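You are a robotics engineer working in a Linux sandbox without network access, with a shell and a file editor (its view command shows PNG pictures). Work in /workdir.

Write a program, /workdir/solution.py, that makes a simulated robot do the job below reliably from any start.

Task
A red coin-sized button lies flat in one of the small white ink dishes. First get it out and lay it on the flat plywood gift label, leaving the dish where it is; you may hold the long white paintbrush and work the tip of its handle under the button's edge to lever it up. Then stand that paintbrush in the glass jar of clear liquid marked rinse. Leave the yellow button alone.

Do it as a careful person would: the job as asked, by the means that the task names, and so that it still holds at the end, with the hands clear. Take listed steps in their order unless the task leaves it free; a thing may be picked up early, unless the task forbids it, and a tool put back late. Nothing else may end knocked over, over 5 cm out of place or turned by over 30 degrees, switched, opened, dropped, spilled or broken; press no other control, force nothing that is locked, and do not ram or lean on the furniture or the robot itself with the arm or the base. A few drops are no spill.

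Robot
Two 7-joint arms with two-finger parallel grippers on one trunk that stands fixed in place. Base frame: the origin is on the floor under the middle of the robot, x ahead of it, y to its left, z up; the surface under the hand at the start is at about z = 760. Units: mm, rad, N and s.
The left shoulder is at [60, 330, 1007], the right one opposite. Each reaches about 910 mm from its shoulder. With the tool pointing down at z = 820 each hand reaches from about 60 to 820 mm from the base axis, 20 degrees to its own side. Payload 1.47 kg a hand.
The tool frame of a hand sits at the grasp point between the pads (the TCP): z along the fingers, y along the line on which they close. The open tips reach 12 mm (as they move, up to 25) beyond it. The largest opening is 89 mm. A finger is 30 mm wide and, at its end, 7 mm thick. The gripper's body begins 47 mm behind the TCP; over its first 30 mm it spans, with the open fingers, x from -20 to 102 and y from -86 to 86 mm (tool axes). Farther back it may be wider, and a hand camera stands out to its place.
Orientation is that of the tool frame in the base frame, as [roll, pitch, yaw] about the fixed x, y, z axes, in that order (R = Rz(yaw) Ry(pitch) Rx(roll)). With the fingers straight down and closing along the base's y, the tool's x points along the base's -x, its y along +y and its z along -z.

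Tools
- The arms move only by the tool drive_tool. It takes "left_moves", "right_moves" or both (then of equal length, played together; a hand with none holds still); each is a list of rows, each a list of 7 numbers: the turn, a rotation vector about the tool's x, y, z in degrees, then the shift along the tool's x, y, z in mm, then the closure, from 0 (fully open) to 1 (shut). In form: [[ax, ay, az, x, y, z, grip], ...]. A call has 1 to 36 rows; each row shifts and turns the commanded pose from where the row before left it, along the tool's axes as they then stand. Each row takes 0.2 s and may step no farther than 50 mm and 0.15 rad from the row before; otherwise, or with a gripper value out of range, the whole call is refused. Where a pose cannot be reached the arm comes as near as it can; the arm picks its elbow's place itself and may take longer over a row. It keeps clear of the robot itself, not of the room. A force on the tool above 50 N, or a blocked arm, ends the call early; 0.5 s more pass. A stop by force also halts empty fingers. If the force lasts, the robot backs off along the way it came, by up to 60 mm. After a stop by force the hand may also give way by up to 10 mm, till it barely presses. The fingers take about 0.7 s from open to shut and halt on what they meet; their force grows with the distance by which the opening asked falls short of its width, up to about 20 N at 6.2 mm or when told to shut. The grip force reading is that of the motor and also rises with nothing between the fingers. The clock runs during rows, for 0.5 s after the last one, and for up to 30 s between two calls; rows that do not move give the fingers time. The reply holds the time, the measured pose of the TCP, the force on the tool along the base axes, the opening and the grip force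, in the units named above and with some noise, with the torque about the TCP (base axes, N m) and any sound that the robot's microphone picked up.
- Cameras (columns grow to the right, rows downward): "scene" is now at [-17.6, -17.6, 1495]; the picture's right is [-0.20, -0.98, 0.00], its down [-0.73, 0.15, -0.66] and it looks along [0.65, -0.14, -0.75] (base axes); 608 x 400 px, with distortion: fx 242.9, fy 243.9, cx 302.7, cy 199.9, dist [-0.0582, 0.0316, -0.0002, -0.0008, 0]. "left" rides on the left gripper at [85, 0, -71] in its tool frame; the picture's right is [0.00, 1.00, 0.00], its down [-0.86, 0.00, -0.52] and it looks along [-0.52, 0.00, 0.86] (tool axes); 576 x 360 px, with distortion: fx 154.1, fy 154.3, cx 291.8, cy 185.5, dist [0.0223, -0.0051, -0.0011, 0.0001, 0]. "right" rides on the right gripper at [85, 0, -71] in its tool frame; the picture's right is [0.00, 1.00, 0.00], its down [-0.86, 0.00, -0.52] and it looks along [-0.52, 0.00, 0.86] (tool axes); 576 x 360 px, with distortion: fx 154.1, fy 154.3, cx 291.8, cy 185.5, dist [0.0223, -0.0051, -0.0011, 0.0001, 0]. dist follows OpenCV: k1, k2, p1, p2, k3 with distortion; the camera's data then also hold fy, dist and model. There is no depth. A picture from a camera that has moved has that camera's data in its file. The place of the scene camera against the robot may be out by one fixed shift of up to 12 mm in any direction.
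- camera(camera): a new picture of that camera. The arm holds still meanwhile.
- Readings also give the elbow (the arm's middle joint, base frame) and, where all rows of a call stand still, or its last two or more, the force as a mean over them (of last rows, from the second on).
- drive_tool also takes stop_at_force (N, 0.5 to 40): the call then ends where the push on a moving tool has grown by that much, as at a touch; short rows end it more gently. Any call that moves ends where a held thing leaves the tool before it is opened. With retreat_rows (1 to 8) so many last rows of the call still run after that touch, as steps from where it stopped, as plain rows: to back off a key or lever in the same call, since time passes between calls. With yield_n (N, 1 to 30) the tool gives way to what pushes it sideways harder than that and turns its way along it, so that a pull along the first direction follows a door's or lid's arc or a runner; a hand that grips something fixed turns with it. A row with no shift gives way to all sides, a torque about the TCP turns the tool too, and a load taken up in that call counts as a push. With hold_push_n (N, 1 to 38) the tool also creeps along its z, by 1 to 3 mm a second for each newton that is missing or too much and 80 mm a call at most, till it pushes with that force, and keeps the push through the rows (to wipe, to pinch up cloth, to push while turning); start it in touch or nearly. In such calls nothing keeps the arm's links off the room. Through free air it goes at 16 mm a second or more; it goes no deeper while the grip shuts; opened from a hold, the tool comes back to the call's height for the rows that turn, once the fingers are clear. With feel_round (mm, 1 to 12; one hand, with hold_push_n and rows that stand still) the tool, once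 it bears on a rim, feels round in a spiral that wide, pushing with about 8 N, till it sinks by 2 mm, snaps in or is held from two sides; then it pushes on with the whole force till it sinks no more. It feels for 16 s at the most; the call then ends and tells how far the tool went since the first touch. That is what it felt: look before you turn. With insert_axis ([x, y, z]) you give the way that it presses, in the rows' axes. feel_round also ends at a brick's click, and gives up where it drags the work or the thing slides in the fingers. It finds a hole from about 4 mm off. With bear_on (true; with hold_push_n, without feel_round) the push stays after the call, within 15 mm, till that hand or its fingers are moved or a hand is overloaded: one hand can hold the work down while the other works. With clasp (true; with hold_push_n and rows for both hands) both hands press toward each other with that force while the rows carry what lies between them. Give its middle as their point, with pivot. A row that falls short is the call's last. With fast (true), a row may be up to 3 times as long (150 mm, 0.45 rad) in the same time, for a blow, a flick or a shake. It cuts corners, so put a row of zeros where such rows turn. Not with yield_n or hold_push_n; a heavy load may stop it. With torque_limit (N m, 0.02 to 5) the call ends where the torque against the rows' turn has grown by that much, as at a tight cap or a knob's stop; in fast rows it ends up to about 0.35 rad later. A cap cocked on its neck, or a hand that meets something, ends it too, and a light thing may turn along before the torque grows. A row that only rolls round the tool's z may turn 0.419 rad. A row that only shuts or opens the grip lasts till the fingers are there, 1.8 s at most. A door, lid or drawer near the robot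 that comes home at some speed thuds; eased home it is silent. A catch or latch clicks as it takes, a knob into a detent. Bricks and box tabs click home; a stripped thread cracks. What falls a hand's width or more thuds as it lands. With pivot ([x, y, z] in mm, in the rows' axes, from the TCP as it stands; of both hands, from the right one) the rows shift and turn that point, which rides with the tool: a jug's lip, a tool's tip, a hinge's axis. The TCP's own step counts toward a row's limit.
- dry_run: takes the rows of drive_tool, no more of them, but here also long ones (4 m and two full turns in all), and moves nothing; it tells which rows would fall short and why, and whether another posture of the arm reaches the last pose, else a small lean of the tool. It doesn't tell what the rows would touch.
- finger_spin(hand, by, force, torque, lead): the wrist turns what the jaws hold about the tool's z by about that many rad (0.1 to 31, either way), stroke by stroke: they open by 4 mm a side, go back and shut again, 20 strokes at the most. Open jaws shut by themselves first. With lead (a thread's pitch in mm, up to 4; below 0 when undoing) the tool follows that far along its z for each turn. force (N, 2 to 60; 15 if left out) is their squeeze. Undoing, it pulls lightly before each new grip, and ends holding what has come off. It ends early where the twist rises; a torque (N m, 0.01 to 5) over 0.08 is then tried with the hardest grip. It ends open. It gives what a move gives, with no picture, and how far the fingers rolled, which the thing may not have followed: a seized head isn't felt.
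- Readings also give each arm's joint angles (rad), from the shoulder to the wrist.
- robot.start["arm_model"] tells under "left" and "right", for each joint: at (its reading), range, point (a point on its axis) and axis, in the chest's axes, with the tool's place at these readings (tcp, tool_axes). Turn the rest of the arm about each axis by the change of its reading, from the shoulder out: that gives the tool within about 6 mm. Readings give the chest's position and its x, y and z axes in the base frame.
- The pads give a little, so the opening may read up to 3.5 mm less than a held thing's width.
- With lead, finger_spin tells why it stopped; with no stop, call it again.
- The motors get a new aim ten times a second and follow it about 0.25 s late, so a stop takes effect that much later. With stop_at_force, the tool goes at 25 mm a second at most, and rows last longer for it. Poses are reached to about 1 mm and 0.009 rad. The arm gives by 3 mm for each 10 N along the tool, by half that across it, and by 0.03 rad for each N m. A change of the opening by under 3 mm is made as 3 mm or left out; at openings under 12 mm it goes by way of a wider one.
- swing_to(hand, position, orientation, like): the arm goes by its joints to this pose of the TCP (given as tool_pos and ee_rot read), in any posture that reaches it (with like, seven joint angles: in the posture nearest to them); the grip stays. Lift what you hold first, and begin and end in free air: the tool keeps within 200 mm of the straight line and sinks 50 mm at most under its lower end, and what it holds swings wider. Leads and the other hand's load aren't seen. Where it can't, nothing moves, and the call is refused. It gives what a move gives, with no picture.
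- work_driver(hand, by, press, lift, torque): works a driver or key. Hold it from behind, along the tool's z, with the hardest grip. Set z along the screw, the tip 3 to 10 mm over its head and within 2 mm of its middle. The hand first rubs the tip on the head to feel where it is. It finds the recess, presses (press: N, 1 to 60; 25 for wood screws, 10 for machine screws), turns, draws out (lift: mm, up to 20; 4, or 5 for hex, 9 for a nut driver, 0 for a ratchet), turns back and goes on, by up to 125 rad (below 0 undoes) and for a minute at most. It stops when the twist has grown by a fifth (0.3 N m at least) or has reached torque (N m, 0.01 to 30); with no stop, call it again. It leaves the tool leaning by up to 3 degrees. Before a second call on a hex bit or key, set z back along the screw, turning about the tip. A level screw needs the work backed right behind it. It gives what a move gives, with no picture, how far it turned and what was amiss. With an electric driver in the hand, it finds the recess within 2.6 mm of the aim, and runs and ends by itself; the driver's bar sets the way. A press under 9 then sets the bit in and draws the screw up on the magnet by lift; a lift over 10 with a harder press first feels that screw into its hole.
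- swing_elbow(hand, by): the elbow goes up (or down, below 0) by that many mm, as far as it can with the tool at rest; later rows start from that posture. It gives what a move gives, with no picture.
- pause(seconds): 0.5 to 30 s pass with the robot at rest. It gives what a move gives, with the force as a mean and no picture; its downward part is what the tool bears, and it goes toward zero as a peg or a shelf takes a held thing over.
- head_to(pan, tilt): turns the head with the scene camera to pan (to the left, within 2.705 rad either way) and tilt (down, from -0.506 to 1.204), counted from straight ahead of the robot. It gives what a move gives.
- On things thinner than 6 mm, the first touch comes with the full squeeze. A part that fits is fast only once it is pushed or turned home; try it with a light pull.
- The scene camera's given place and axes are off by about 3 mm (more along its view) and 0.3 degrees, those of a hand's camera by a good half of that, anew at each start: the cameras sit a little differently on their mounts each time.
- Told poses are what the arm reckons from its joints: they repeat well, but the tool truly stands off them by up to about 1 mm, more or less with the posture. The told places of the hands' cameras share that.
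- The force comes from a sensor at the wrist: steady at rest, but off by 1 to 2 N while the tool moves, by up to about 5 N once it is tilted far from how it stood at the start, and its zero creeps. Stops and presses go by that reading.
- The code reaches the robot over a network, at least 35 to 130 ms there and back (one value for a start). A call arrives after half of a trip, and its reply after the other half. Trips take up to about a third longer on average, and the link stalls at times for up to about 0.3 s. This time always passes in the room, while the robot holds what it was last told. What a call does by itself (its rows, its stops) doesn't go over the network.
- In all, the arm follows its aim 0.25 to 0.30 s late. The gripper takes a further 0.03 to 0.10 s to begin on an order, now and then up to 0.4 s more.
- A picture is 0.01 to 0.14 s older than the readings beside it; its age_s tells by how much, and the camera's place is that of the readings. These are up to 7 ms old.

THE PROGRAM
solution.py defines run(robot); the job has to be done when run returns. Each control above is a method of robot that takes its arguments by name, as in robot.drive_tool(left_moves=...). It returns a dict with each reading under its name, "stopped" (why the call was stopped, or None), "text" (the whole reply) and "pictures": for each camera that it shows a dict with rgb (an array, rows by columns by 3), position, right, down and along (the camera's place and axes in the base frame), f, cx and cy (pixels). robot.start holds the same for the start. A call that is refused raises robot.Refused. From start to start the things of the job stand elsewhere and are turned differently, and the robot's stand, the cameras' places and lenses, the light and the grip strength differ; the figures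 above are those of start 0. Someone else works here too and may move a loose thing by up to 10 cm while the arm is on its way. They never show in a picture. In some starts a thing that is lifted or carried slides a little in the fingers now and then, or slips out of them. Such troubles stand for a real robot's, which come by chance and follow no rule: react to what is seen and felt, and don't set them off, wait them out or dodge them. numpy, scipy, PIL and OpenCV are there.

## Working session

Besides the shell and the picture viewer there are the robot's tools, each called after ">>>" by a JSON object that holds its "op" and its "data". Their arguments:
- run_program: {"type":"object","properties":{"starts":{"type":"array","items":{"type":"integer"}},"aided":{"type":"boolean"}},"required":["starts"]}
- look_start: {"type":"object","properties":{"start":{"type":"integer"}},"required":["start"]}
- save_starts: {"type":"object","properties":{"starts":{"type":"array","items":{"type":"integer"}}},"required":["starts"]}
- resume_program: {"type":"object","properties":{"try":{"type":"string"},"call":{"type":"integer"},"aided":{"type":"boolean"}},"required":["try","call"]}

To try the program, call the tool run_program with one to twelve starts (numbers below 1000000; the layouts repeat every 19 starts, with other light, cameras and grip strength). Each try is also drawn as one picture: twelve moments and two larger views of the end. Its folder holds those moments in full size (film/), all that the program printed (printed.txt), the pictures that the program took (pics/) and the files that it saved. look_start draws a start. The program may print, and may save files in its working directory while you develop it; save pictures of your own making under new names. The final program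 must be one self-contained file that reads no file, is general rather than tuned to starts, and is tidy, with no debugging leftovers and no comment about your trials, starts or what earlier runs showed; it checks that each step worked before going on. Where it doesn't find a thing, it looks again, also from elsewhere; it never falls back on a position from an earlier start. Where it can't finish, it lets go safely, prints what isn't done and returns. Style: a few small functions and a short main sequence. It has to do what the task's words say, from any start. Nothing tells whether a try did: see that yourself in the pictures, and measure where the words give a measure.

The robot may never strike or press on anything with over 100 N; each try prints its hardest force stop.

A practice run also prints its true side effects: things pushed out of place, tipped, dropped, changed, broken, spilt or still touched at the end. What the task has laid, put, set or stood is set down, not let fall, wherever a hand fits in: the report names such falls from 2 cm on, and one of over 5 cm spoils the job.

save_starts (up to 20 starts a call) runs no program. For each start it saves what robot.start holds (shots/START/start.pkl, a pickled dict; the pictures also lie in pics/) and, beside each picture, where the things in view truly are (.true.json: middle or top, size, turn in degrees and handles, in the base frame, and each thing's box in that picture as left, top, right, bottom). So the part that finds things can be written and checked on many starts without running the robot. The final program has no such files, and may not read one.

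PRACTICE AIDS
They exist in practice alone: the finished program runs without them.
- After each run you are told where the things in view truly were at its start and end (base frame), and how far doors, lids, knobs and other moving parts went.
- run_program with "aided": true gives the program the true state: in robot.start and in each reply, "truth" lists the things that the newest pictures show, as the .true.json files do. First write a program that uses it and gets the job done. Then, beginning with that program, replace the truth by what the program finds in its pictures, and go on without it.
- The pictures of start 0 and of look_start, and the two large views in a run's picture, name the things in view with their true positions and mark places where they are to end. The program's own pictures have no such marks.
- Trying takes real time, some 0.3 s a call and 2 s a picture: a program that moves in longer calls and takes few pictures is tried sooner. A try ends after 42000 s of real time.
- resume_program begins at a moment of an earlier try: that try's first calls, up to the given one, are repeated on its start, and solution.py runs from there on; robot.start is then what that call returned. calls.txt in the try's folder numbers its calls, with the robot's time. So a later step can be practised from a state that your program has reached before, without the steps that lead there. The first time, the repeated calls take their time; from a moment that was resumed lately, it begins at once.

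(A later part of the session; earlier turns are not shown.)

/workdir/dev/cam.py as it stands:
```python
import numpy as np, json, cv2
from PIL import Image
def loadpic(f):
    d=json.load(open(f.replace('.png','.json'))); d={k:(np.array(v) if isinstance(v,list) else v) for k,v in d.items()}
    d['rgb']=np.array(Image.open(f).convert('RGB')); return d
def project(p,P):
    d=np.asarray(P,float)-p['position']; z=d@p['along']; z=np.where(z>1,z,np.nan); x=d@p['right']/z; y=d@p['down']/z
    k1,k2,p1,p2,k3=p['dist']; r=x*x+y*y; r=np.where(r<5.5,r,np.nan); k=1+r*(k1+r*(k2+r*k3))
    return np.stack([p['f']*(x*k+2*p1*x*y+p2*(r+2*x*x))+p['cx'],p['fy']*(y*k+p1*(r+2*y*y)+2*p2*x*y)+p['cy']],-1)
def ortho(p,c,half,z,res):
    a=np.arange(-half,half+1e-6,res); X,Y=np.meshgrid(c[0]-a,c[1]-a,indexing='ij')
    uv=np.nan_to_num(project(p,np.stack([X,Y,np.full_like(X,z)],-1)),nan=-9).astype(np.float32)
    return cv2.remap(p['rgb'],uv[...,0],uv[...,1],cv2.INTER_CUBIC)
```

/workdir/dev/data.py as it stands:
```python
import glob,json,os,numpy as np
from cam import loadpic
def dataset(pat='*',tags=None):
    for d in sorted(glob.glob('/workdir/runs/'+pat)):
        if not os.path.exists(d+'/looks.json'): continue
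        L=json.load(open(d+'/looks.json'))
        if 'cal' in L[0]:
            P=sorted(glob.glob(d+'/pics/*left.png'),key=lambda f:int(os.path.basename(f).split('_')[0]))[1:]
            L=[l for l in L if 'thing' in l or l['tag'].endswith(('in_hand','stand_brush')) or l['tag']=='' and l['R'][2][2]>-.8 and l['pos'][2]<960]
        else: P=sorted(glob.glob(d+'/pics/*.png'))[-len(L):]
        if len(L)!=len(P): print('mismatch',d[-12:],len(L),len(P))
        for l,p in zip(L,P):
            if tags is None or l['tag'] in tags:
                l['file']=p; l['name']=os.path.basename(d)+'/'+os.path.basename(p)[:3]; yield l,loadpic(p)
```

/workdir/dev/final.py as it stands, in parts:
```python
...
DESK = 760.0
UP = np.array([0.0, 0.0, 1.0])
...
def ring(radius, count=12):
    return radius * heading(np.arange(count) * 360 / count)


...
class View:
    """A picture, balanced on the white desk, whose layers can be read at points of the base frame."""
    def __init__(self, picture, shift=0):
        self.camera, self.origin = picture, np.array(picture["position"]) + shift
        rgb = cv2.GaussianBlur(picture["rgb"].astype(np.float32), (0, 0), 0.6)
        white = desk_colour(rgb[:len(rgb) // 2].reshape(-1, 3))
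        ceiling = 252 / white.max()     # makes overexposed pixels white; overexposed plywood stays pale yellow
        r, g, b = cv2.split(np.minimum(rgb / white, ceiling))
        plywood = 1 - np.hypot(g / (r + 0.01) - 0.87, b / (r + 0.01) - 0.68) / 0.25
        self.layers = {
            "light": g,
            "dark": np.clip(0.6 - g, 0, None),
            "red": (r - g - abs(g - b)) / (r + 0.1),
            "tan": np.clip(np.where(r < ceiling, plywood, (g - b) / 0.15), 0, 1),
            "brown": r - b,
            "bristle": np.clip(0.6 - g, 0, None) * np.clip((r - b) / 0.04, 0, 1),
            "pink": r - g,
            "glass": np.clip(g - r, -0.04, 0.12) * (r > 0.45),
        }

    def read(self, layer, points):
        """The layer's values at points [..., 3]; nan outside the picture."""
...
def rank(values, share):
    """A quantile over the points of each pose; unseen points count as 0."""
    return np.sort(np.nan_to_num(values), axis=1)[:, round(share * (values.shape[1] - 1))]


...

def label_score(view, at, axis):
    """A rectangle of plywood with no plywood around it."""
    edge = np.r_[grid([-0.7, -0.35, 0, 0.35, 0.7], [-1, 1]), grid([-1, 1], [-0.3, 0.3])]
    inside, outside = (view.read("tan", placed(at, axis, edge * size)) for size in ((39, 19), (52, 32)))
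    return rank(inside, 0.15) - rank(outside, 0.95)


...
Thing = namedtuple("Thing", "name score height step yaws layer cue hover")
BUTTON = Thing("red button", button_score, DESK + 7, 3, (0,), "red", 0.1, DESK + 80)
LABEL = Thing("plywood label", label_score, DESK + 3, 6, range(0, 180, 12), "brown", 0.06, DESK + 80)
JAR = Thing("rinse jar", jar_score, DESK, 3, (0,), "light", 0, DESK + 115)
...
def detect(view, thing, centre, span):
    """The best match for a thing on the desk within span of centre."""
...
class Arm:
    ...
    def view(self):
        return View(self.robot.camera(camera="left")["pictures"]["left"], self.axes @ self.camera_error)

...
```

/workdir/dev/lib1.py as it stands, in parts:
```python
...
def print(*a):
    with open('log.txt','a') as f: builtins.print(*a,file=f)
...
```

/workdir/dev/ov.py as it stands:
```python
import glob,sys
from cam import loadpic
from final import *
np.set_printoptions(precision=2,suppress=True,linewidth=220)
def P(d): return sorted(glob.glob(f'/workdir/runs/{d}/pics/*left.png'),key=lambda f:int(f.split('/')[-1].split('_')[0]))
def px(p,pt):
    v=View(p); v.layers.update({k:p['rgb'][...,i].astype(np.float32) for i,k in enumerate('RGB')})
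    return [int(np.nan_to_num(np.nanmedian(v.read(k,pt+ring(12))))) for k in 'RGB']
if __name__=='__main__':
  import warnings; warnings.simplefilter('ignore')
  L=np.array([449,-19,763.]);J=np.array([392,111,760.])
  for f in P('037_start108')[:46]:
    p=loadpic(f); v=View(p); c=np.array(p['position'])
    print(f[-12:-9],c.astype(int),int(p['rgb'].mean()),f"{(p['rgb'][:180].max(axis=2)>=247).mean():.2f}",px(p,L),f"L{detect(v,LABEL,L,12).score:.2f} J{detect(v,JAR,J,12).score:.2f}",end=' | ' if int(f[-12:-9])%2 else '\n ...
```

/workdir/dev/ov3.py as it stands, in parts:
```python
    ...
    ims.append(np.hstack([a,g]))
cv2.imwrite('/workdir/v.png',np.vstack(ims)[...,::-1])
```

>>> {"op": "run_program", "data": {"starts": [129,130,131,132,133,134,135,136,137,138]}}

```text
start 129: the program ran to its end; ended at 131 s after 80 calls; force stops 0; side effects: none; picture: runs/040_start129/film.png
truly, at the start (base frame, mm): red two-hole button middle [749.0, 34.0, 768.0], turned -90.0 degrees; plywood gift label middle [416.0, -188.0, 761.0], turned -54.0 degrees; white filbert brush middle [711.0, -22.0, 767.0], turned 47.0 degrees; rinse jar middle [408.0, -318.0, 792.0], turned 177.0 degrees; unglazed tile coaster middle [590.0, -435.0, 764.0], turned -90.0 degrees; grey foam cleaning dauber middle [630.0, -520.0, 795.0], turned -90.0 degrees; felt ink dauber middle [690.0, -520.0, 795.0], turned -90.0 degrees; sponge middle [620.0, 530.0, 776.0]; clean mixing dish middle [710.0, -435.0, 767.0], turned -90.0 degrees; yellow two-hole button middle [400.0, -100.0, 762.0], turned -90.0 degrees; spray pump middle [810.0, -323.0, 858.0], slid to -0.0 (shut 0.0, open 6.0); rose ink cap middle [816.0, -257.0, 843.0], turned -90.0 degrees; alcohol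 spray bottle middle [810.0, -323.0, 803.0], turned -90.0 degrees; rose ink bottle middle [816.0, -257.0, 811.0], turned -90.0 degrees
truly, at the end (base frame, mm): red two-hole button middle [417.0, -190.0, 765.0], turned -123.0 degrees; plywood gift label middle [416.0, -188.0, 761.0], turned -54.0 degrees; white filbert brush middle [454.0, -324.0, 852.0], turned -103.0 degrees; rinse jar middle [408.0, -318.0, 792.0], turned 177.0 degrees; yellow two-hole button middle [400.0, -100.0, 762.0], turned -90.0 degrees; unglazed tile coaster middle [590.0, -435.0, 764.0], turned -90.0 degrees; grey foam cleaning dauber middle [630.0, -520.0, 795.0], turned -90.0 degrees; clean mixing dish middle [710.0, -435.0, 767.0], turned -90.0 degrees; felt ink dauber middle [690.0, -520.0, 795.0], turned -90.0 degrees; rose ink cap middle [816.0, -257.0, 843.0], turned -90.0 degrees; alcohol spray bottle middle [810.0, -323.0, 803.0], turned -90.0 degrees; stained paper towel middle [758.0, -102.0, 762.0], its own corners [[613.0, -13.0, 762.0], [619.0, -201.0, 762.0], [904.0, -192.0, 762.0], [898.0, -3.0, 762.0]], 100% lying open; craft mat middle [761.0, -105.0, 761.0], turned -90.0 degrees; white card middle [762.0, -99.0, 763.0], its own corners [[709.0, -28.0, 763.0], [707.0, -168.0, 763.0], [815.0, -169.0, 763.0], [817.0, -30.0, 763.0]], 100% lying open; rose ink bottle middle [816.0, -257.0, 811.0], turned -90.0 degrees
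truly, parts that move: spray pump slides from 0 (shut) to 6 (open) mm: -0 at the start, -0 to -0 on the way, -0 at the end; platform lid turns from 0 (shut) to 172 (open) degrees: -0.2 at the start, -0.2 to -0.2 on the way, -0.2 at the end

start 130: the program ran to its end; ended at 116 s after 75 calls; force stops 0; side effects: none; picture: runs/040_start130/film.png
truly, at the start (base frame, mm): red two-hole button middle [749.0, 34.0, 768.0], turned -90.0 degrees; plywood gift label middle [515.0, 79.0, 761.0], turned 7.0 degrees; white filbert brush middle [711.0, -23.0, 767.0], turned 47.0 degrees; rinse jar middle [486.0, -339.0, 792.0], turned -146.0 degrees; yellow two-hole button middle [400.0, -100.0, 762.0], turned -90.0 degrees; unglazed tile coaster middle [590.0, -435.0, 764.0], turned -90.0 degrees
truly, at the end (base frame, mm): white filbert brush middle [531.0, -326.0, 853.0], turned -87.0 degrees; rinse jar middle [486.0, -339.0, 792.0], turned -146.0 degrees; yellow two-hole button middle [400.0, -100.0, 762.0], turned -90.0 degrees; unglazed tile coaster middle [590.0, -435.0, 764.0], turned -90.0 degrees; grey foam cleaning dauber middle [630.0, -520.0, 795.0], turned -90.0 degrees; clean mixing dish middle [710.0, -435.0, 767.0], turned -90.0 degrees; spray pump middle [810.0, -323.0, 858.0], slid to -0.0 (shut 0.0, open 6.0); felt ink dauber middle [690.0, -520.0, 795.0], turned -90.0 degrees; rose ink cap middle [816.0, -257.0, 843.0], turned -90.0 degrees; alcohol spray bottle middle [810.0, -323.0, 803.0], turned -90.0 degrees; rose ink bottle middle [816.0, -257.0, 811.0], turned -90.0 degrees; stained paper towel middle [758.0, -102.0, 762.0], its own corners [[612.0, -14.0, 762.0], [620.0, -202.0, 762.0], [904.0, -191.0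, 762.0], [897.0, -2.0, 762.0]], 100% lying open; peach ink cap middle [858.0, -261.0, 843.0], turned -90.0 degrees
truly, parts that move: platform lid turns from 0 (shut) to 172 (open) degrees: -0.2 at the start, -0.2 to -0.2 on the way, -0.2 at the end; spray pump slides from 0 (shut) to 6 (open) mm: -0 at the start, -0 to -0 on the way, -0 at the end

start 131: the program ran to its end; ended at 114 s after 73 calls; force stops 0; side effects: none; picture: runs/040_start131/film.png
truly, at the start (base frame, mm): red two-hole button middle [749.0, 84.0, 768.0], turned -90.0 degrees; plywood gift label middle [432.0, 37.0, 761.0], turned 176.0 degrees; white filbert brush middle [711.0, 27.0, 767.0], turned 47.0 degrees; rinse jar middle [485.0, -89.0, 792.0], turned 168.0 degrees; yellow two-hole button middle [400.0, -50.0, 762.0], turned -90.0 degrees; unglazed tile coaster middle [590.0, -385.0, 764.0], turned -90.0 degrees; sponge middle [620.0, 580.0, 776.0]; rose ink cap middle [816.0, -207.0, 843.0], turned -90.0 degrees; spray pump middle [810.0, -273.0, 858.0], slid to -0.0 (shut 0.0, open 6.0); stained paper towel middle [758.0, -52.0, 762.0], its own corners [[612.0, 36.0, 762.0], [620.0, -153.0, 762.0], [904.0, -141.0, 762.0], [897.0, 48.0, 762.0]], 100% lying open; craft mat middle [761.0, -55.0, 761.0], turned -90.0 degrees; white card middle [762.0, -49.0, 763.0], its own corners [[709.0, 21.0, 762.0], [708.0, -119.0, 763.0], [816.0, -119.0, 763.0], [817.0, 20.0, 763.0]], 100% lying open
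truly, at the end (base frame, mm): red two-hole button middle [432.0, 38.0, 765.0], turned -109.0 degrees; plywood gift label middle [432.0, 37.0, 761.0], turned 176.0 degrees; white filbert brush middle [522.0, -61.0, 852.0], turned -60.0 degrees; rinse jar middle [485.0, -89.0, 792.0], turned 168.0 degrees; yellow two-hole button middle [400.0, -50.0, 762.0], turned -90.0 degrees; unglazed tile coaster middle [590.0, -385.0, 764.0], turned -90.0 degrees; stained paper towel middle [758.0, -53.0, 762.0], its own corners [[611.0, 35.0, 762.0], [620.0, -154.0, 762.0], [905.0, -140.0, 762.0], [896.0, 48.0, 762.0]], 100% lying open; craft mat middle [761.0, -55.0, 761.0], turned -90.0 degrees; white card middle [762.0, -50.0, 763.0], its own corners [[708.0, 20.0, 763.0], [708.0, -119.0, 763.0], [816.0, -119.0, 763.0], [816.0, 20.0, 763.0]], 100% lying open; rose ink cap middle [816.0, -207.0, 843.0], turned -90.0 degrees; spray pump middle [810.0, -273.0, 858.0], slid to -0.0 (shut 0.0, open 6.0); dish of thinned peach ink middle [749.0, 84.0, 769.0], turned -90.0 degrees; rose ink bottle middle [816.0, -207.0, 811.0], turned -90.0 degrees
truly, parts that move: spray pump slides from 0 (shut) to 6 (open) mm: -0 at the start, -0 to -0 on the way, -0 at the end; platform lid turns from 0 (shut) to 172 (open) degrees: -0.2 at the start, -0.2 to -0.2 on the way, -0.2 at the end

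start 132: the program ran to its end; ended at 116 s after 73 calls; force stops 0; side effects: none; picture: runs/040_start132/film.png
truly, at the start (base frame, mm): red two-hole button middle [699.0, 34.0, 768.0], turned -90.0 degrees; plywood gift label middle [418.0, 233.0, 761.0], turned 72.0 degrees; white filbert brush middle [661.0, -22.0, 767.0], turned 47.0 degrees; rinse jar middle [475.0, -236.0, 792.0], turned 40.0 degrees; platform lid middle [561.0, 229.0, 774.0], turned to -0.2 degrees (shut 0.0, open 172.0); stamping platform middle [562.0, 231.0, 769.0], turned -90.0 degrees; yellow two-hole button middle [350.0, -100.0, 762.0], turned -90.0 degrees; black ink cube lid middle [700.0, 210.0, 776.0], turned -90.0 degrees; black ink cube middle [700.0, 210.0, 768.0], turned -90.0 degrees; dish of thinned peach ink middle [699.0, 34.0, 769.0], turned -90.0 degrees; three-colour ink swatch middle [732.0, 115.0, 761.0], its own corners [[700.0, 146.0, 760.0], [700.0, 84.0, 762.0], [763.0, 84.0, 762.0], [763.0, 146.0, 760.0]], 100% lying open
truly, at the end (base frame, mm): red two-hole button middle [420.0, 233.0, 765.0], turned -80.0 degrees; plywood gift label middle [418.0, 233.0, 761.0], turned 72.0 degrees; white filbert brush middle [521.0, -231.0, 852.0], turned -88.0 degrees; rinse jar middle [475.0, -236.0, 792.0], turned 40.0 degrees; yellow two-hole button middle [350.0, -100.0, 762.0], turned -90.0 degrees; unglazed tile coaster middle [540.0, -435.0, 764.0], turned -90.0 degrees; spray pump middle [760.0, -323.0, 858.0], slid to -0.0 (shut 0.0, open 6.0); rose ink cap middle [766.0, -257.0, 843.0], turned -90.0 degrees; grey foam cleaning dauber middle [580.0, -520.0, 795.0], turned -90.0 degrees; clean mixing dish middle [660.0,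 -435.0, 767.0], turned -90.0 degrees; stained paper towel middle [709.0, -102.0, 762.0], its own corners [[562.0, -13.0, 762.0], [570.0, -202.0, 762.0], [855.0, -191.0, 762.0], [847.0, -2.0, 762.0]], 100% lying open; rose ink bottle middle [766.0, -257.0, 811.0], turned -90.0 degrees; craft mat middle [711.0, -105.0, 761.0], turned -90.0 degrees; alcohol spray bottle middle [760.0, -323.0, 803.0], turned -90.0 degrees; white card middle [712.0, -99.0, 763.0], its own corners [[659.0, -28.0, 763.0], [658.0, -168.0, 763.0], [766.0, -169.0, 763.0], [767.0, -29.0, 763.0]], 100% lying open; peach ink cap middle [808.0, -261.0, 843.0], turned -90.0 degrees
truly, parts that move: platform lid turns from 0 (shut) to 172 (open) degrees: -0.2 at the start, -0.2 to -0.2 on the way, -0.2 at the end; ink pad lid turns from 0 (shut) to 180 (open) degrees: 180 at the start, 180 to 180 on the way, 180 at the end; spray pump slides from 0 (shut) to 6 (open) mm: -0 at the start, -0 to -0 on the way, -0 at the end

start 133: the program ran to its end; ended at 152 s after 101 calls; force stops 0; side effects: none; picture: runs/040_start133/film.png
truly, at the start (base frame, mm): red two-hole button middle [749.0, 84.0, 768.0], turned -90.0 degrees; plywood gift label middle [304.0, 13.0, 761.0], turned 20.0 degrees; white filbert brush middle [711.0, 27.0, 767.0], turned 47.0 degrees; rinse jar middle [349.0, -199.0, 792.0], turned -13.0 degrees; yellow two-hole button middle [400.0, -50.0, 762.0], turned -90.0 degrees; unglazed tile coaster middle [590.0, -385.0, 764.0], turned -90.0 degrees; platform lid middle [611.0, 279.0, 774.0], turned to -0.2 degrees (shut 0.0, open 172.0); stamping platform middle [612.0, 281.0, 769.0], turned -90.0 degrees
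truly, at the end (base frame, mm): red two-hole button middle [307.0, 14.0, 765.0], turned -131.0 degrees; plywood gift label middle [304.0, 13.0, 761.0], turned 20.0 degrees; white filbert brush middle [395.0, -189.0, 852.0], turned -58.0 degrees; rinse jar middle [349.0, -199.0, 792.0], turned -13.0 degrees; yellow two-hole button middle [400.0, -50.0, 762.0], turned -90.0 degrees; unglazed tile coaster middle [590.0, -385.0, 764.0], turned -90.0 degrees
truly, parts that move: platform lid turns from 0 (shut) to 172 (open) degrees: -0.2 at the start, -0.2 to -0.2 on the way, -0.2 at the end; spray pump slides from 0 (shut) to 6 (open) mm: -0 at the start, -0 to -0 on the way, -0 at the end
Setback: the held thing slipped out.

start 134: the program ran to its end; ended at 116 s after 75 calls; force stops 0; side effects: none; picture: runs/040_start134/film.png
truly, at the start (base frame, mm): red two-hole button middle [749.0, 34.0, 768.0], turned -90.0 degrees; plywood gift label middle [314.0, -16.0, 761.0], turned 46.0 degrees; white filbert brush middle [711.0, -22.0, 767.0], turned 47.0 degrees; rinse jar middle [489.0, -179.0, 792.0], turned -84.0 degrees; yellow two-hole button middle [400.0, -100.0, 762.0], turned -90.0 degrees; platform lid middle [611.0, 229.0, 774.0], turned to -0.2 degrees (shut 0.0, open 172.0); stamping platform middle [612.0, 231.0, 769.0], turned -90.0 degrees
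truly, at the end (base frame, mm): red two-hole button middle [316.0, -16.0, 765.0], turned -120.0 degrees; plywood gift label middle [314.0, -16.0, 761.0], turned 46.0 degrees; white filbert brush middle [530.0, -156.0, 853.0], turned -59.0 degrees; rinse jar middle [489.0, -179.0, 792.0], turned -84.0 degrees; yellow two-hole button middle [400.0, -100.0, 762.0], turned -90.0 degrees; unglazed tile coaster middle [590.0, -435.0, 764.0], turned -90.0 degrees; rose ink cap middle [816.0, -257.0, 843.0], turned -90.0 degrees; spray pump middle [810.0, -323.0, 858.0], slid to -0.0 (shut 0.0, open 6.0); stained paper towel middle [758.0, -103.0, 762.0], its own corners [[612.0, -15.0, 762.0], [620.0, -203.0, 762.0], [905.0, -191.0, 762.0], [896.0, -2.0, 762.0]], 100% lying open; craft mat middle [761.0, -105.0, 761.0], turned -90.0 degrees; white card middle [762.0, -99.0, 763.0], its own corners [[708.0, -29.0, 763.0], [708.0, -169.0, 763.0], [816.0, -169.0, 763.0], [816.0, -30.0, 763.0]], 100% lying open; rose ink bottle middle [816.0, -257.0, 811.0], turned -90.0 degrees; clean mixing dish middle [710.0, -435.0, 767.0], turned -90.0 degrees; grey foam cleaning dauber middle [630.0, -520.0, 795.0], turned -90.0 degrees; alcohol spray bottle middle [810.0, -323.0, 803.0], turned -90.0 degrees; peach ink cap middle [858.0, -261.0, 843.0], turned -90.0 degrees
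truly, parts that move: platform lid turns from 0 (shut) to 172 (open) degrees: -0.2 at the start, -0.2 to -0.2 on the way, -0.2 at the end; spray pump slides from 0 (shut) to 6 (open) mm: -0 at the start, -0 to -0 on the way, -0 at the end

start 135: the program ran to its end; ended at 115 s after 73 calls; force stops 0; side effects: none; picture: runs/040_start135/film.png
truly, at the start (base frame, mm): red two-hole button middle [699.0, 34.0, 768.0], turned -90.0 degrees; plywood gift label middle [311.0, 58.0, 761.0], turned -14.0 degrees; white filbert brush middle [661.0, -23.0, 767.0], turned 47.0 degrees; rinse jar middle [501.0, -38.0, 792.0], turned 70.0 degrees; yellow two-hole button middle [350.0, -100.0, 762.0], turned -90.0 degrees; platform lid middle [561.0, 229.0, 774.0], turned to -0.2 degrees (shut 0.0, open 172.0); stamping platform middle [562.0, 231.0, 769.0], turned -90.0 degrees; stained paper towel middle [708.0, -102.0, 762.0], its own corners [[562.0, -14.0, 762.0], [570.0, -203.0, 762.0], [854.0, -191.0, 762.0], [847.0, -2.0, 762.0]], 100% lying open; craft mat middle [711.0, -105.0, 761.0], turned -90.0 degrees; white card middle [712.0, -99.0, 763.0], its own corners [[659.0, -29.0, 762.0], [658.0, -169.0, 763.0], [766.0, -169.0, 763.0], [767.0, -30.0, 763.0]], 100% lying open; rose ink cap middle [766.0, -257.0, 843.0], turned -90.0 degrees; black ink cube lid middle [700.0, 210.0, 776.0], turned -90.0 degrees; spray pump middle [760.0, -323.0, 858.0], slid to -0.0 (shut 0.0, open 6.0); black ink cube middle [700.0, 210.0, 768.0], turned -90.0 degrees; unglazed tile coaster middle [540.0, -435.0, 764.0], turned -90.0 degrees; dish of thinned peach ink middle [699.0, 34.0, 769.0], turned -90.0 degrees
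truly, at the end (base frame, mm): red two-hole button middle [312.0, 57.0, 765.0], turned -113.0 degrees; plywood gift label middle [311.0, 58.0, 761.0], turned -14.0 degrees; white filbert brush middle [536.0, -7.0, 852.0], turned -54.0 degrees; rinse jar middle [501.0, -38.0, 792.0], turned 70.0 degrees; yellow two-hole button middle [350.0, -100.0, 762.0], turned -90.0 degrees; stained paper towel middle [708.0, -103.0, 762.0], its own corners [[562.0, -14.0, 762.0], [570.0, -203.0, 762.0], [854.0, -191.0, 762.0], [847.0, -2.0, 762.0]], 100% lying open; dish of thinned peach ink middle [699.0, 34.0, 769.0], turned -90.0 degrees; white card middle [712.0, -99.0, 763.0], its own corners [[658.0, -29.0, 763.0], [657.0, -169.0, 763.0], [765.0, -169.0, 763.0], [766.0, -30.0, 763.0]], 100% lying open; craft mat middle [711.0, -105.0, 761.0], turned -90.0 degrees; platform lid middle [561.0, 229.0, 774.0], turned to -0.2 degrees (shut 0.0, open 172.0); rose ink cap middle [766.0, -257.0, 843.0], turned -90.0 degrees; stamping platform middle [562.0, 231.0, 769.0], turned -90.0 degrees; three-colour ink swatch middle [732.0, 115.0, 761.0], its own corners [[700.0, 146.0, 760.0], [700.0, 83.0, 762.0], [763.0, 83.0, 762.0], [763.0, 146.0, 760.0]], 100% lying open; rose ink bottle middle [766.0, -257.0, 811.0], turned -90.0 degrees; dish of thinned rose ink middle [793.0, 31.0, 769.0], turned -90.0 degrees; peach ink cap middle [808.0, -261.0, 843.0], turned -90.0 degrees
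truly, parts that move: platform lid turns from 0 (shut) to 172 (open) degrees: -0.2 at the start, -0.2 to -0.2 on the way, -0.2 at the end; spray pump slides from 0 (shut) to 6 (open) mm: -0 at the start, -0 to -0 on the way, -0 at the end

start 136: the program ran to its end; ended at 192 s after 123 calls; force stops 0; side effects: none; picture: runs/040_start136/film.png
truly, at the start (base frame, mm): red two-hole button middle [749.0, 84.0, 768.0], turned -90.0 degrees; plywood gift label middle [343.0, 89.0, 761.0], turned 37.0 degrees; white filbert brush middle [711.0, 27.0, 767.0], turned 47.0 degrees; rinse jar middle [472.0, -100.0, 792.0], turned 122.0 degrees; yellow two-hole button middle [400.0, -50.0, 762.0], turned -90.0 degrees; platform lid middle [611.0, 279.0, 774.0], turned to -0.2 degrees (shut 0.0, open 172.0); stamping platform middle [612.0, 281.0, 769.0], turned -90.0 degrees; unglazed tile coaster middle [590.0, -385.0, 764.0], turned -90.0 degrees; spray pump middle [810.0, -273.0, 858.0], slid to -0.0 (shut 0.0, open 6.0); rose ink cap middle [816.0, -207.0, 843.0], turned -90.0 degrees; black ink cube lid middle [750.0, 260.0, 776.0], turned -90.0 degrees; stained paper towel middle [758.0, -52.0, 762.0], its own corners [[612.0, 36.0, 762.0], [620.0, -153.0, 762.0], [904.0, -141.0, 762.0], [897.0, 48.0, 762.0]], 100% lying open; craft mat middle [761.0, -55.0, 761.0], turned -90.0 degrees; white card middle [762.0, -49.0, 763.0], its own corners [[709.0, 21.0, 762.0], [708.0, -119.0, 763.0], [816.0, -119.0, 763.0], [817.0, 20.0, 763.0]], 100% lying open; grey foam cleaning dauber middle [630.0, -470.0, 795.0], turned -90.0 degrees; black ink cube middle [750.0, 260.0, 768.0], turned -90.0 degrees
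truly, at the end (base frame, mm): red two-hole button middle [345.0, 88.0, 765.0], turned -131.0 degrees; plywood gift label middle [343.0, 89.0, 761.0], turned 37.0 degrees; white filbert brush middle [510.0, -73.0, 852.0], turned -57.0 degrees; rinse jar middle [472.0, -100.0, 792.0], turned 122.0 degrees; yellow two-hole button middle [400.0, -50.0, 762.0], turned -90.0 degrees; unglazed tile coaster middle [590.0, -385.0, 764.0], turned -90.0 degrees; stained paper towel middle [758.0, -52.0, 762.0], its own corners [[612.0, 36.0, 762.0], [620.0, -152.0, 762.0], [904.0, -141.0, 762.0], [897.0, 48.0, 762.0]], 100% lying open; craft mat middle [761.0, -55.0, 761.0], turned -90.0 degrees; white card middle [762.0, -49.0, 763.0], its own corners [[708.0, 21.0, 763.0], [707.0, -118.0, 763.0], [815.0, -119.0, 763.0], [816.0, 20.0, 763.0]], 100% lying open; rose ink cap middle [816.0, -207.0, 843.0], turned -90.0 degrees; spray pump middle [810.0, -273.0, 858.0], slid to -0.0 (shut 0.0, open 6.0)
truly, parts that move: platform lid turns from 0 (shut) to 172 (open) degrees: -0.2 at the start, -0.2 to -0.2 on the way, -0.2 at the end; spray pump slides from 0 (shut) to 6 (open) mm: -0 at the start, -0 to -0 on the way, -0 at the end
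Setback: the held thing slipped out.
Setback: the button could not be picked up.

start 137: the program ran to its end; ended at 117 s after 77 calls; force stops 0; side effects: none; picture: runs/040_start137/film.png
truly, at the start (base frame, mm): red two-hole button middle [699.0, 84.0, 768.0], turned -90.0 degrees; plywood gift label middle [297.0, 102.0, 761.0], turned 107.0 degrees; white filbert brush middle [661.0, 27.0, 767.0], turned 47.0 degrees; rinse jar middle [277.0, -80.0, 792.0], turned -55.0 degrees; platform lid middle [561.0, 279.0, 774.0], turned to -0.2 degrees (shut 0.0, open 172.0); stamping platform middle [562.0, 281.0, 769.0], turned -90.0 degrees; yellow two-hole button middle [350.0, -50.0, 762.0], turned -90.0 degrees; black ink cube lid middle [700.0, 260.0, 776.0], turned -90.0 degrees; black ink cube middle [700.0, 260.0, 768.0], turned -90.0 degrees; dish of thinned peach ink middle [699.0, 84.0, 769.0], turned -90.0 degrees; three-colour ink swatch middle [732.0, 165.0, 761.0], its own corners [[700.0, 196.0, 760.0], [700.0, 133.0, 762.0], [763.0, 133.0, 762.0], [763.0, 196.0, 760.0]], 100% lying open
truly, at the end (base frame, mm): red two-hole button middle [300.0, 102.0, 765.0], turned -113.0 degrees; plywood gift label middle [297.0, 102.0, 761.0], turned 107.0 degrees; white filbert brush middle [320.0, -61.0, 853.0], turned -89.0 degrees; rinse jar middle [277.0, -80.0, 792.0], turned -55.0 degrees
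truly, parts that move: platform lid turns from 0 (shut) to 172 (open) degrees: -0.2 at the start, -0.2 to -0.2 on the way, -0.2 at the end; spray pump slides from 0 (shut) to 6 (open) mm: -0 at the start, -0 to -0 on the way, -0 at the end

start 138: the program ran to its end; ended at 377 s after 279 calls; force stops 0; side effects: red button doesn't lie flat; picture: runs/040_start138/film.png
truly, at the start (base frame, mm): red two-hole button middle [699.0, 134.0, 768.0], turned -90.0 degrees; plywood gift label middle [360.0, 258.0, 761.0], turned -134.0 degrees; white filbert brush middle [661.0, 77.0, 767.0], turned 47.0 degrees; rinse jar middle [473.0, 55.0, 792.0], turned -51.0 degrees; yellow two-hole button middle [350.0, 0.0, 762.0], turned -90.0 degrees; unglazed tile coaster middle [540.0, -335.0, 764.0], turned -90.0 degrees; rose ink cap middle [766.0, -157.0, 843.0], turned -90.0 degrees; spray pump middle [760.0, -223.0, 858.0], slid to -0.0 (shut 0.0, open 6.0); stained paper towel middle [708.0, -2.0, 762.0], its own corners [[562.0, 86.0, 762.0], [570.0, -103.0, 762.0], [855.0, -91.0, 762.0], [847.0, 98.0, 762.0]], 100% lying open; craft mat middle [711.0, -5.0, 761.0], turned -90.0 degrees; platform lid middle [561.0, 329.0, 774.0], turned to -0.2 degrees (shut 0.0, open 172.0); white card middle [712.0, 1.0, 763.0], its own corners [[659.0, 71.0, 762.0], [658.0, -69.0, 763.0], [766.0, -69.0, 763.0], [767.0, 70.0, 763.0]], 100% lying open; rose ink bottle middle [766.0, -157.0, 811.0], turned -90.0 degrees; stamping platform middle [562.0, 331.0, 769.0], turned -90.0 degrees; alcohol spray bottle middle [760.0, -223.0, 803.0], turned -90.0 degrees; peach ink cap middle [808.0, -161.0, 843.0], turned -90.0 degrees
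truly, at the end (base frame, mm): red two-hole button middle [477.0, 219.0, 772.0], turned -27.0 degrees; plywood gift label middle [360.0, 258.0, 761.0], turned -134.0 degrees; white filbert brush middle [661.0, 77.0, 767.0], turned 47.0 degrees; rinse jar middle [473.0, 55.0, 792.0], turned -51.0 degrees; platform lid middle [561.0, 329.0, 774.0], turned to -0.2 degrees (shut 0.0, open 172.0); stamping platform middle [562.0, 331.0, 769.0], turned -90.0 degrees; yellow two-hole button middle [350.0, 0.0, 762.0], turned -90.0 degrees; black ink cube lid middle [700.0, 310.0, 776.0], turned -90.0 degrees; black ink cube middle [700.0, 310.0, 768.0], turned -90.0 degrees
truly, parts that move: spray pump slides from 0 (shut) to 6 (open) mm: -0 at the start, -0 to -0 on the way, -0 at the end; platform lid turns from 0 (shut) to 172 (open) degrees: -0.2 at the start, -0.2 to -0.2 on the way, -0.2 at the end
Setback: the held thing slipped out.
Setback: the red button was not found.
Setback: the red button was not found.
Setback: the red button was not found.
Setback: the red button was not found.
Setback: the red button was not found.
Setback: the red button was not found.
Setback: the red button was not found.
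Setback: the red button was not found.
Setback: the red button was not found.
Setback: the red button was not found.
Setback: the red button was not found.
Not done: the button is not on the label, and the brush is not in the jar.
```

```bash
cd /workdir/dev; cp final.py final_r040.py; sed -n 20,36p ../runs/040_start138/calls.txt | tr '\n' ';'; python3 - <<'E'
from ov import *
from cam import project
B=np.array([477,219,772.]); ims=[]
for f in P('040_start138')[9:33]:
    p=loadpic(f); v=View(p); b=detect(v,BUTTON,B,20); u=project(p,B)
    print(f[-12:-9],np.array(p['position']).round(),round(b.score,2),u.round(),end=' | ')
    if np.isfinite(u).all() and 0<u[0]<576 and 0<u[1]<360:
        c=cv2.getRectSubPix(p['rgb'],(64,64),tuple(map(float,u))); c=cv2.resize(c,(192,192),interpolation=cv2.INTER_CUBIC); cv2.putText(c,f[-12:-9],(2,14),0,.5,(0,0,0)); ims.append(c)
ims=(ims+[ims[0]*0]*18)[:18]
cv2.imwrite('/workdir/v.png',np.vstack([np.hstack(ims[i:i+6]) for i in (0,6,12)])[...,::-1])
print()
L=np.array([515,79,763.])
for f in P('040_start130')[-8:]:
    p=loadpic(f); v=View(p); b=detect(v,BUTTON,L,30); l=detect(v,LABEL,L,20)
    print(f[-12:-9],'button',b.at[:2].round(),round(b.score,2),'label',l.at[:2].round(),round(l.score,2))
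E
```

```text
20 34.5 s camera;21 36.6 s drive_tool;22 37.4 s drive_tool;23 40.4 s drive_tool;24 46.3 s drive_tool;25 47.2 s drive_tool;26 48.6 s drive_tool;27 50.0 s drive_tool;28 51.2 s drive_tool;29 52.0 s drive_tool;30 53.6 s drive_tool;31 54.5 s drive_tool;32 56.8 s drive_tool;33 59.2 s drive_tool;34 61.4 s drive_tool;35 61.5 s camera;36 63.8 s drive_tool;024 [783. 110. 936.] 0 [285. 284.] | 025 [783. 110. 936.] 0 [285. 284.] | 044 [443. 241. 936.] 0.02 [309.  33.] | 046 [609. 109. 970.] 0.02 [260. 208.] | 049 [730.  15. 970.] -0.01 [302. 266.] | 051 [781. 112. 936.] 0.02 [284. 283.] | 053 [ 560.   -1. 1140.] 0.04 [236. 262.] | 056 [ 394.  200. 1129.] 0.04 [268. 106.] | 058 [ 398.  -40. 1140.] 0.67 [195. 240.] | 061 [561. 203. 936.] 0.03 [296. 177.] | 063 [ 559. -158. 1138.] 0 [204. 317.] | 066 [ 484.  214. 1141.] 0.03 [291. 187.] | 068 [ 464.  293. 1111.] 0.03 [332.  79.] | 071 [443. 240. 935.] 0.01 [310.  28.] | 074 [608. 108. 972.] 0.01 [260. 208.] | 076 [731.  17. 971.] 0.01 [302. 266.] | 078 [780. 111. 937.] -0.01 [283. 282.] | 081 [ 559.    3. 1139.] 0.04 [236. 262.] | 083 [ 393.  199. 1131.] 0.05 [268. 105.] | 085 [ 398.  -40. 1139.] 0.65 [195. 240.] | 088 [562. 204. 936.] 0.01 [296. 177.] | 091 [ 560. -159. 1139.] 0 [204. 317.] | 093 [ 483.  214. 1139.] 0.03 [291. 187.] | 095 [ 465.  292. 1112.] 0.03 [331.  79.] | 
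040 button [499.  91.] 0.54 label [518.  86.] 0.17
052 button [517.  81.] 1.34 label [516.  81.] 0.94
054 button [517.  81.] 1.34 label [516.  81.] 0.96
057 button [513.  83.] 0.03 label [524.  84.] 0.09
077 button [515.  79.] 0 label [515.  79.] 0
078 button [515.  79.] 0 label [515.  79.] 0
083 button [515.  79.] 0 label [515.  79.] 0
090 button [515.  79.] 0 label [515.  79.] 0
```

View /workdir/v.png

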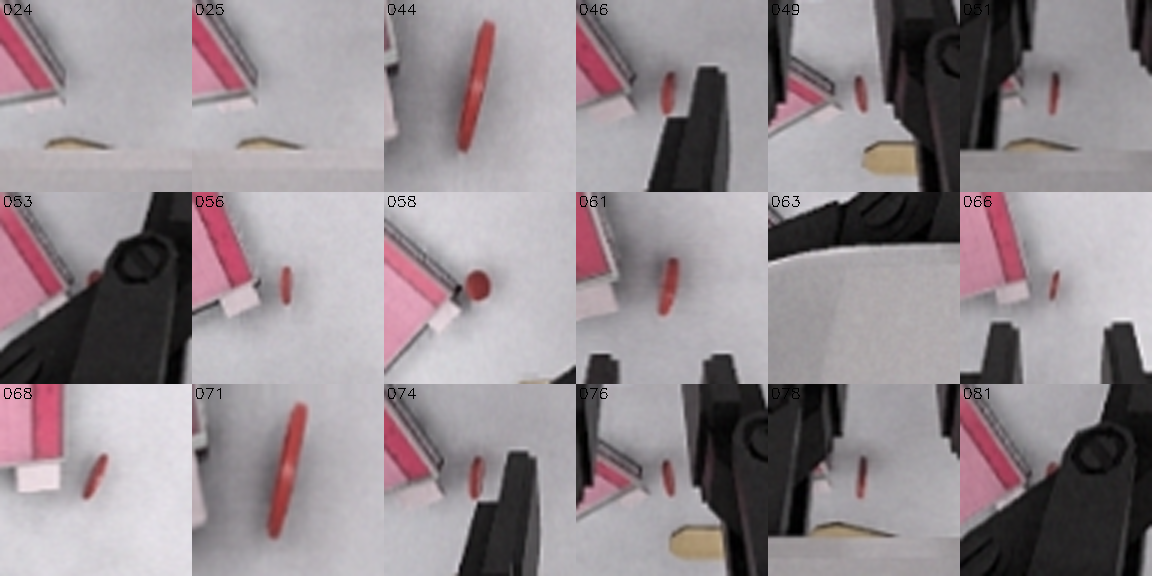

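```bash
cd /workdir/dev && cat shim.py; echo -------; cat drops.py; echo ------; cat lg.sh; sed -n 30,44p ../runs/040_start138/calls.txt | tr '\n' ';'
```

```text
# ======== dev shim
import json, inspect
NAMES={'red two-hole button':'btn','white filbert brush':'brush','plywood gift label':'label','rinse jar':'jar','dish of thinned peach ink':'dish','yellow two-hole button':'yel'}
T={}; LOOKS=[]
np.set_printoptions(precision=1,suppress=True,linewidth=250)
def log(*a):
    with open('log.txt','a') as f: print(*a,file=f)
def note(rep):
    ch=[]
    for o in rep.get('truth',[]):
        n=NAMES.get(o['name'])
        if n:
            v=([int(x) for x in o['centre']],int(o['yaw']),o['tilt'])
            if T.get(n)!=v: ch.append(f'{n}{v}')
            T[n]=v
    if ch: log('      T',*ch)
def where(): return '/'.join([f.function for f in inspect.stack(0)[2:] if f.function in FUNCS][::-1][-3:])
FUNCS={k for k,v in list(globals().items()) if callable(v)}|{'rise','touch','grip','land'}
FUNCS-={'run','require','achieve','stand_brush','lay_button'}
class Spy:
    def __init__(s,robot): s.r=robot; s.Refused=robot.Refused; s.start=robot.start; s.n=0; s.last=robot.start; note(robot.start)
    def drive_tool(s,**kw):
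        r=s.r.drive_tool(**kw); s.n+=1; side='left' if 'left_moves' in kw else 'right'
        if side=='left': s.last=r
        snd=[l for l in r['text'].split('\n') if 'sound' in l or 'hear' in l]
        st=r['stopped'] or ''; st='TOUCH' if 'force on the tool changed' in st else st[:70]
        log(s.n,r['time_s'],where(),np.array(r[side+'_tool_pos']),np.degrees(r[side+'_ee_rot']).round().astype(int),'w',r[side+'_gripper_width'],r[side+'_finger_force'],'F',np.array(r[side+'_ft_force']),st,*snd)
        note(r); return r
    def camera(s,**kw):
        r=s.r.camera(**kw); s.n+=1; note(r); l=s.last
        LOOKS.append(dict(tag=where(),n=s.n,truth=dict(T),pos=l['left_tool_pos'],R=rotation(*np.degrees(l['left_ee_rot'])).tolist(),w=l['left_gripper_width'],cal=CALS[0].tolist(),q=l['left_joint angles'])); json.dump(LOOKS,open('looks.json','w'))
        return r
    def swing_to(s,**kw):
        r=s.r.swing_to(**kw); s.n+=1; log(s.n,r['time_s'],'swing',r['right_tool_pos'],r['right_elbow'],r['right_joint angles']); return r
    def dry_run(s,**kw):
        r=s.r.dry_run(**kw); s.n+=1; log(s.n,'dry',r['text'][:14]+r['text'][-150:].split('(')[-1] if 'short' in r['text'] else 'ok'); return r
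CALS=[]
_ce=camera_error
def camera_error(*a):
    CALS.append(_ce(*a)); log('cal',CALS[-1]); return CALS[-1]
_det=detect
def detect(view,thing,centre,span):
    s=_det(view,thing,centre,span); n={BUTTON.name:'btn',LABEL.name:'label',JAR.name:'jar',BRUSH.name:'brush',DISH.name:'dish'}[thing.name]; e=''
    if n in T:
        g=np.array(T[n][0])+(68.5*heading(T[n][1]-90) if n=='brush' else 0); e=np.array(s.at[:2])-g[:2]
    LOOKS[-1].update(thing=n,span=span); json.dump(LOOKS,open('looks.json','w'))
    log('   SEE',n,span,round(s.score,2),np.array(s.at[:2]),round(s.yaw),'err',e); return s
_bih=brush_in_hand
def brush_in_hand(arm):
    r=_bih(arm); log('   HAND',r[0],round(r[1],1)); return r
_req=require
def require(c,m):
    if not c: log('!!! SETBACK',m)
    _req(c,m)
_run=run
def run(robot):
    _run(Spy(robot))
    note(robot.camera(camera='scene')); log('END',T)
-------

# ======== random drops
def run(robot):
    robot = Spy(robot); arm = Arm(robot); rng = np.random.default_rng(int(abs(robot.start['left_tool_pos'][0] * 10)) + SEED)
    robot.swing_to(hand="right", position=[200, -600, 1080], orientation=[np.pi, 0, np.pi / 2], like=robot.start["right_joint angles"])
    home = find(arm, BUTTON).at; label = find(arm, LABEL).at; counts = {'slide': 0}
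    global slide
    _slide = slide
    def slide(*a, **k): counts['slide'] += 1; _slide(*a, **k)
    def drop(arm):
        button = at_height(free_button(arm), DESK + 18); lean = lean_for(button); arm.grip(31)
        require(pick_up(arm, *button_pose(button, 0, lean), 24), 'miss'); arm.rise(BUTTON.hover)
        s = max(0, rng.uniform(-0.5, 1)) ** 1.5
        point = at_height(home + s * (label - home) + rng.uniform(0, 22) * heading(rng.uniform(0, 360)), BUTTON.hover)
        arm.go(*hand_pose(point, rng.uniform(-40, 40), lean + rng.uniform(0, 25)))
        if s == 0: arm.shift(-rng.uniform(0, 40) * UP)
        arm.taken_at = None; arm.grip(30)
    import io, contextlib
    for cycle in range(CYCLES):
        out = io.StringIO()
        with contextlib.redirect_stdout(out):
            achieve(drop, arm); withdraw(arm); note(robot.camera(camera='scene')); log('PLACED', cycle)
            arm.pinches = []; counts['slide'] = 0; arm.seen[BUTTON] = Sighting(home, 0, 1); n0 = robot.n
            try: at = find(arm, BUTTON).at; t = T['btn']
            except Setback: at = home; t = ('?', 0, 0)
            ok = achieve(lay_button, arm)
        print(f"{cycle}@{n0} {(at - home)[:2].round().astype(int).tolist()}{'' if t[2] % 180 < 3 or t[2] % 180 > 177 else t} s{counts['slide']} p{len(arm.pinches)} d{min([apart(d, home) for d in arm.dishes], default=0):.0f}{'' if ok else ' FAIL'}", end=' | ')
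        if not ok: break
    else: print('brush', achieve(stand_brush, arm))
    withdraw(arm); note(robot.camera(camera='scene')); log('END', T)
------
sed 's/  */ /g; s/\[ /[/g; s/ \]/]/g; s/\.\([] ]\)/\1/g; s/stand_brush\///; s/lay_button\///' /workdir/runs/$1/log.txt | cut -c1-140
30 53.6 s drive_tool;31 54.5 s drive_tool;32 56.8 s drive_tool;33 59.2 s drive_tool;34 61.4 s drive_tool;35 61.5 s camera;36 63.8 s drive_tool;37 63.8 s camera;38 65.7 s drive_tool;39 65.8 s camera;40 67.3 s drive_tool;41 67.4 s camera;42 69.9 s drive_tool;43 69.9 s camera;44 72.6 s drive_tool;
```

```bash
cd /workdir/dev && python3 - <<'E'
s=open('final.py').read()
s=s.replace('''def label_score(view, at, axis):''','''def upright_score(view, at, axis):
    """A red disc that stands on its edge along axis, with no red around it."""
    along, up, _ = np.hsplit(ring(9.5), 3)
    inside, outside = (view.read("red", at[:, None] + points) for points in (along * axis[:, None] + up * UP, ring(18)))
    return (rank(inside, 0.1) - rank(outside, 0.8)) / 0.4


def label_score(view, at, axis):''')
s=s.replace('''LABEL = Thing(''','''UPRIGHT = Thing("red button", upright_score, DESK + 13, 2, range(0, 180, 12), "red", 0.1, DESK + 80)
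LABEL = Thing(''')
open('new.py','w').write(s)
E
cat > up1.py <<'E'
import glob,time,numpy as np
from cam import loadpic
from ov import P
from new import *
B=np.array([477,219,772.])
for f in P('040_start138')[11:22]:
    p=loadpic(f); v=View(p); c=np.array(p['position']); b=detect(v,UPRIGHT,B,20); t=time.time()
    hid=lambda view,at,axis: UPRIGHT.score(view,at,axis)*(np.hypot(*(at-B)[:,:2].T)>45)
    w=detect(v,UPRIGHT._replace(score=hid),c,450 if c[2]>1050 else 200)
    print(f[-12:-9],c.round(),round(b.score,2),b.at[:2].round(),round(b.yaw),'false',round(w.score,2),w.at[:2].round(),round(time.time()-t,1))
E
python3 up1.py
cat > up2.py <<'E'
import sys
from data import *
from new import *
R=[];seen={}
for pat in sys.argv[1:]:
  for l,p in dataset(pat):
    if 'cal' not in l or 'btn' not in l['truth'] or 'span' not in l or l.get('thing') in (None,): continue
    k=(l['name'][:-4],l['thing'],l['span']); seen[k]=seen.get(k,0)+1
    if seen[k]>1 or l['span']==450 and l['thing']!='btn': continue
    g=np.array(l['truth']['btn'][0],float); v=View(p,np.array(l['R'])@l['cal'])
    hid=lambda view,at,axis: UPRIGHT.score(view,at,axis)*(np.hypot(*(at-g)[:,:2].T)>45)
    w=detect(v,UPRIGHT._replace(score=hid),np.array(l['pos']),450 if l['span']>130 else 160)
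    R.append((round(float(w.score),2),l['span']>130,l['name'],w.at[:2].round().tolist()))
for wide in (True,False): print(wide,len([r for r in R if r[1]==wide]),sorted([r for r in R if r[1]==wide])[::-1][:6])
E
time python3 up2.py '01[2-5]*' '032*'
```

```text
044 [443. 241. 936.] 1.18 [478. 220.] 154 false 0.06 [499. 281.] 0.1
046 [609. 109. 970.] 0.71 [480. 220.] 154 false 0.31 [536. 247.] 0.1
049 [730.  15. 970.] 0.55 [480. 218.] 144 false 0.29 [735.  11.] 0.0
051 [781. 112. 936.] 0.48 [480. 219.] 156 false 0.32 [808. 160.] 0.1
053 [ 560.   -1. 1140.] 0.16 [481. 215.] 98 false 0.51 [ 760. -153.] 0.3
056 [ 394.  200. 1129.] 0.71 [478. 220.] 154 false 0.5 [569. 248.] 0.2
058 [ 398.  -40. 1140.] 0.84 [479. 218.] 155 false 0.21 [788. 160.] 0.3
061 [561. 203. 936.] 0.94 [478. 220.] 155 false 0.51 [570. 248.] 0.2
063 [ 559. -158. 1138.] 0 [477. 219.] 0 false 0.35 [ 759. -151.] 0.1
066 [ 484.  214. 1141.] 0.44 [479. 220.] 155 false 0.49 [570. 249.] 0.3
068 [ 464.  293. 1111.] 0.73 [478. 220.] 154 false 0.57 [562. 248.] 0.3
mismatch /012_start38 53 52
mismatch 32_start2011 44 46
mismatch 32_start2012 17 18
mismatch 32_start2014 24 25
mismatch 32_start2017 17 18
mismatch 32_start2018 18 19
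mismatch 32_start2019 27 28
True 33 [(0.62, True, '015_start13/018', [503.0, 195.0]), (0.58, True, '032_start2018/021', [503.0, 197.0]), (0.53, True, '012_start51/013', [504.0, 197.0]), (0.5, True, '014_start40/013', [506.0, 148.0]), (0.5, True, '013_start51/013', [505.0, 197.0]), (0.5, True, '013_start40/013', [506.0, 148.0])]
False 163 [(0.88, False, '012_start40/062', [799.0, 62.0]), (0.76, False, '032_start2019/008', [497.0, 247.0]), (0.63, False, '015_start5/008', [496.0, 247.0]), (0.55, False, '015_start13/011', [504.0, 196.0]), (0.55, False, '014_start32/011', [503.0, 195.0]), (0.54, False, '013_start51/011', [505.0, 197.0])]
real	0m30.693s
user	0m30.376s
sys	0m0.790s
```

```bash
cd /workdir/dev && python3 - <<'E'
s=open('new.py').read()
a=s.index('    along, up, _ = np.hsplit'); b=s.index('def label_score')
s=s[:a]+'''    along, up, _ = np.hsplit(ring(9.5), 3)
    inside = view.read("red", at[:, None] + along * axis[:, None] + up * UP)
    return (rank(inside, 0.1) - rank(view.read("red", at[:, None] + ring(17, 36)), 0.97)) / 0.4


'''+s[b:]
open('new.py','w').write(s)
E
python3 up1.py; python3 up2.py '01[2-5]*' '032*' '026*' | grep -v mism
```

```text
044 [443. 241. 936.] 1.17 [478. 220.] 154 false 0.0 [501. 281.] 0.1
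046 [609. 109. 970.] 0.63 [479. 220.] 154 false 0.1 [717. 209.] 0.2
049 [730.  15. 970.] 0.11 [481. 218.] 146 false 0.29 [736.  10.] 0.0
051 [781. 112. 936.] -0.01 [481. 219.] 156 false 0.08 [737.  14.] 0.1
053 [ 560.   -1. 1140.] 0.13 [481. 216.] 98 false 0.4 [ 761. -152.] 0.8
056 [ 394.  200. 1129.] 0.69 [478. 220.] 154 false 0.02 [513. 247.] 0.4
058 [ 398.  -40. 1140.] 0.64 [479. 218.] 155 false 0.08 [ 748. -216.] 0.6
061 [561. 203. 936.] 0.92 [478. 220.] 155 false -0.0 [465. 223.] 0.4
063 [ 559. -158. 1138.] 0 [477. 219.] 0 false 0.15 [ 759. -153.] 0.2
066 [ 484.  214. 1141.] 0.43 [479. 220.] 155 false 0.2 [732. 216.] 0.5
068 [ 464.  293. 1111.] 0.73 [478. 220.] 154 false 0.04 [561. 247.] 0.2
True 38 [(0.44, True, '015_start13/018', [503.0, 195.0]), (0.42, True, '026_start13/004', [504.0, 196.0]), (0.4, True, '032_start2018/021', [504.0, 197.0]), (0.39, True, '012_start51/013', [505.0, 197.0]), (0.38, True, '015_start5/021', [760.0, -153.0]), (0.37, True, '014_start26/016', [760.0, -151.0])]
False 188 [(0.76, False, '012_start40/062', [800.0, 61.0]), (0.46, False, '032_start2019/008', [498.0, 247.0]), (0.36, False, '013_start40/023', [734.0, -91.0]), (0.35, False, '015_start16/016', [783.0, -90.0]), (0.35, False, '012_start49/057', [785.0, 10.0]), (0.34, False, '032_start2019/018', [734.0, 9.0])]
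```

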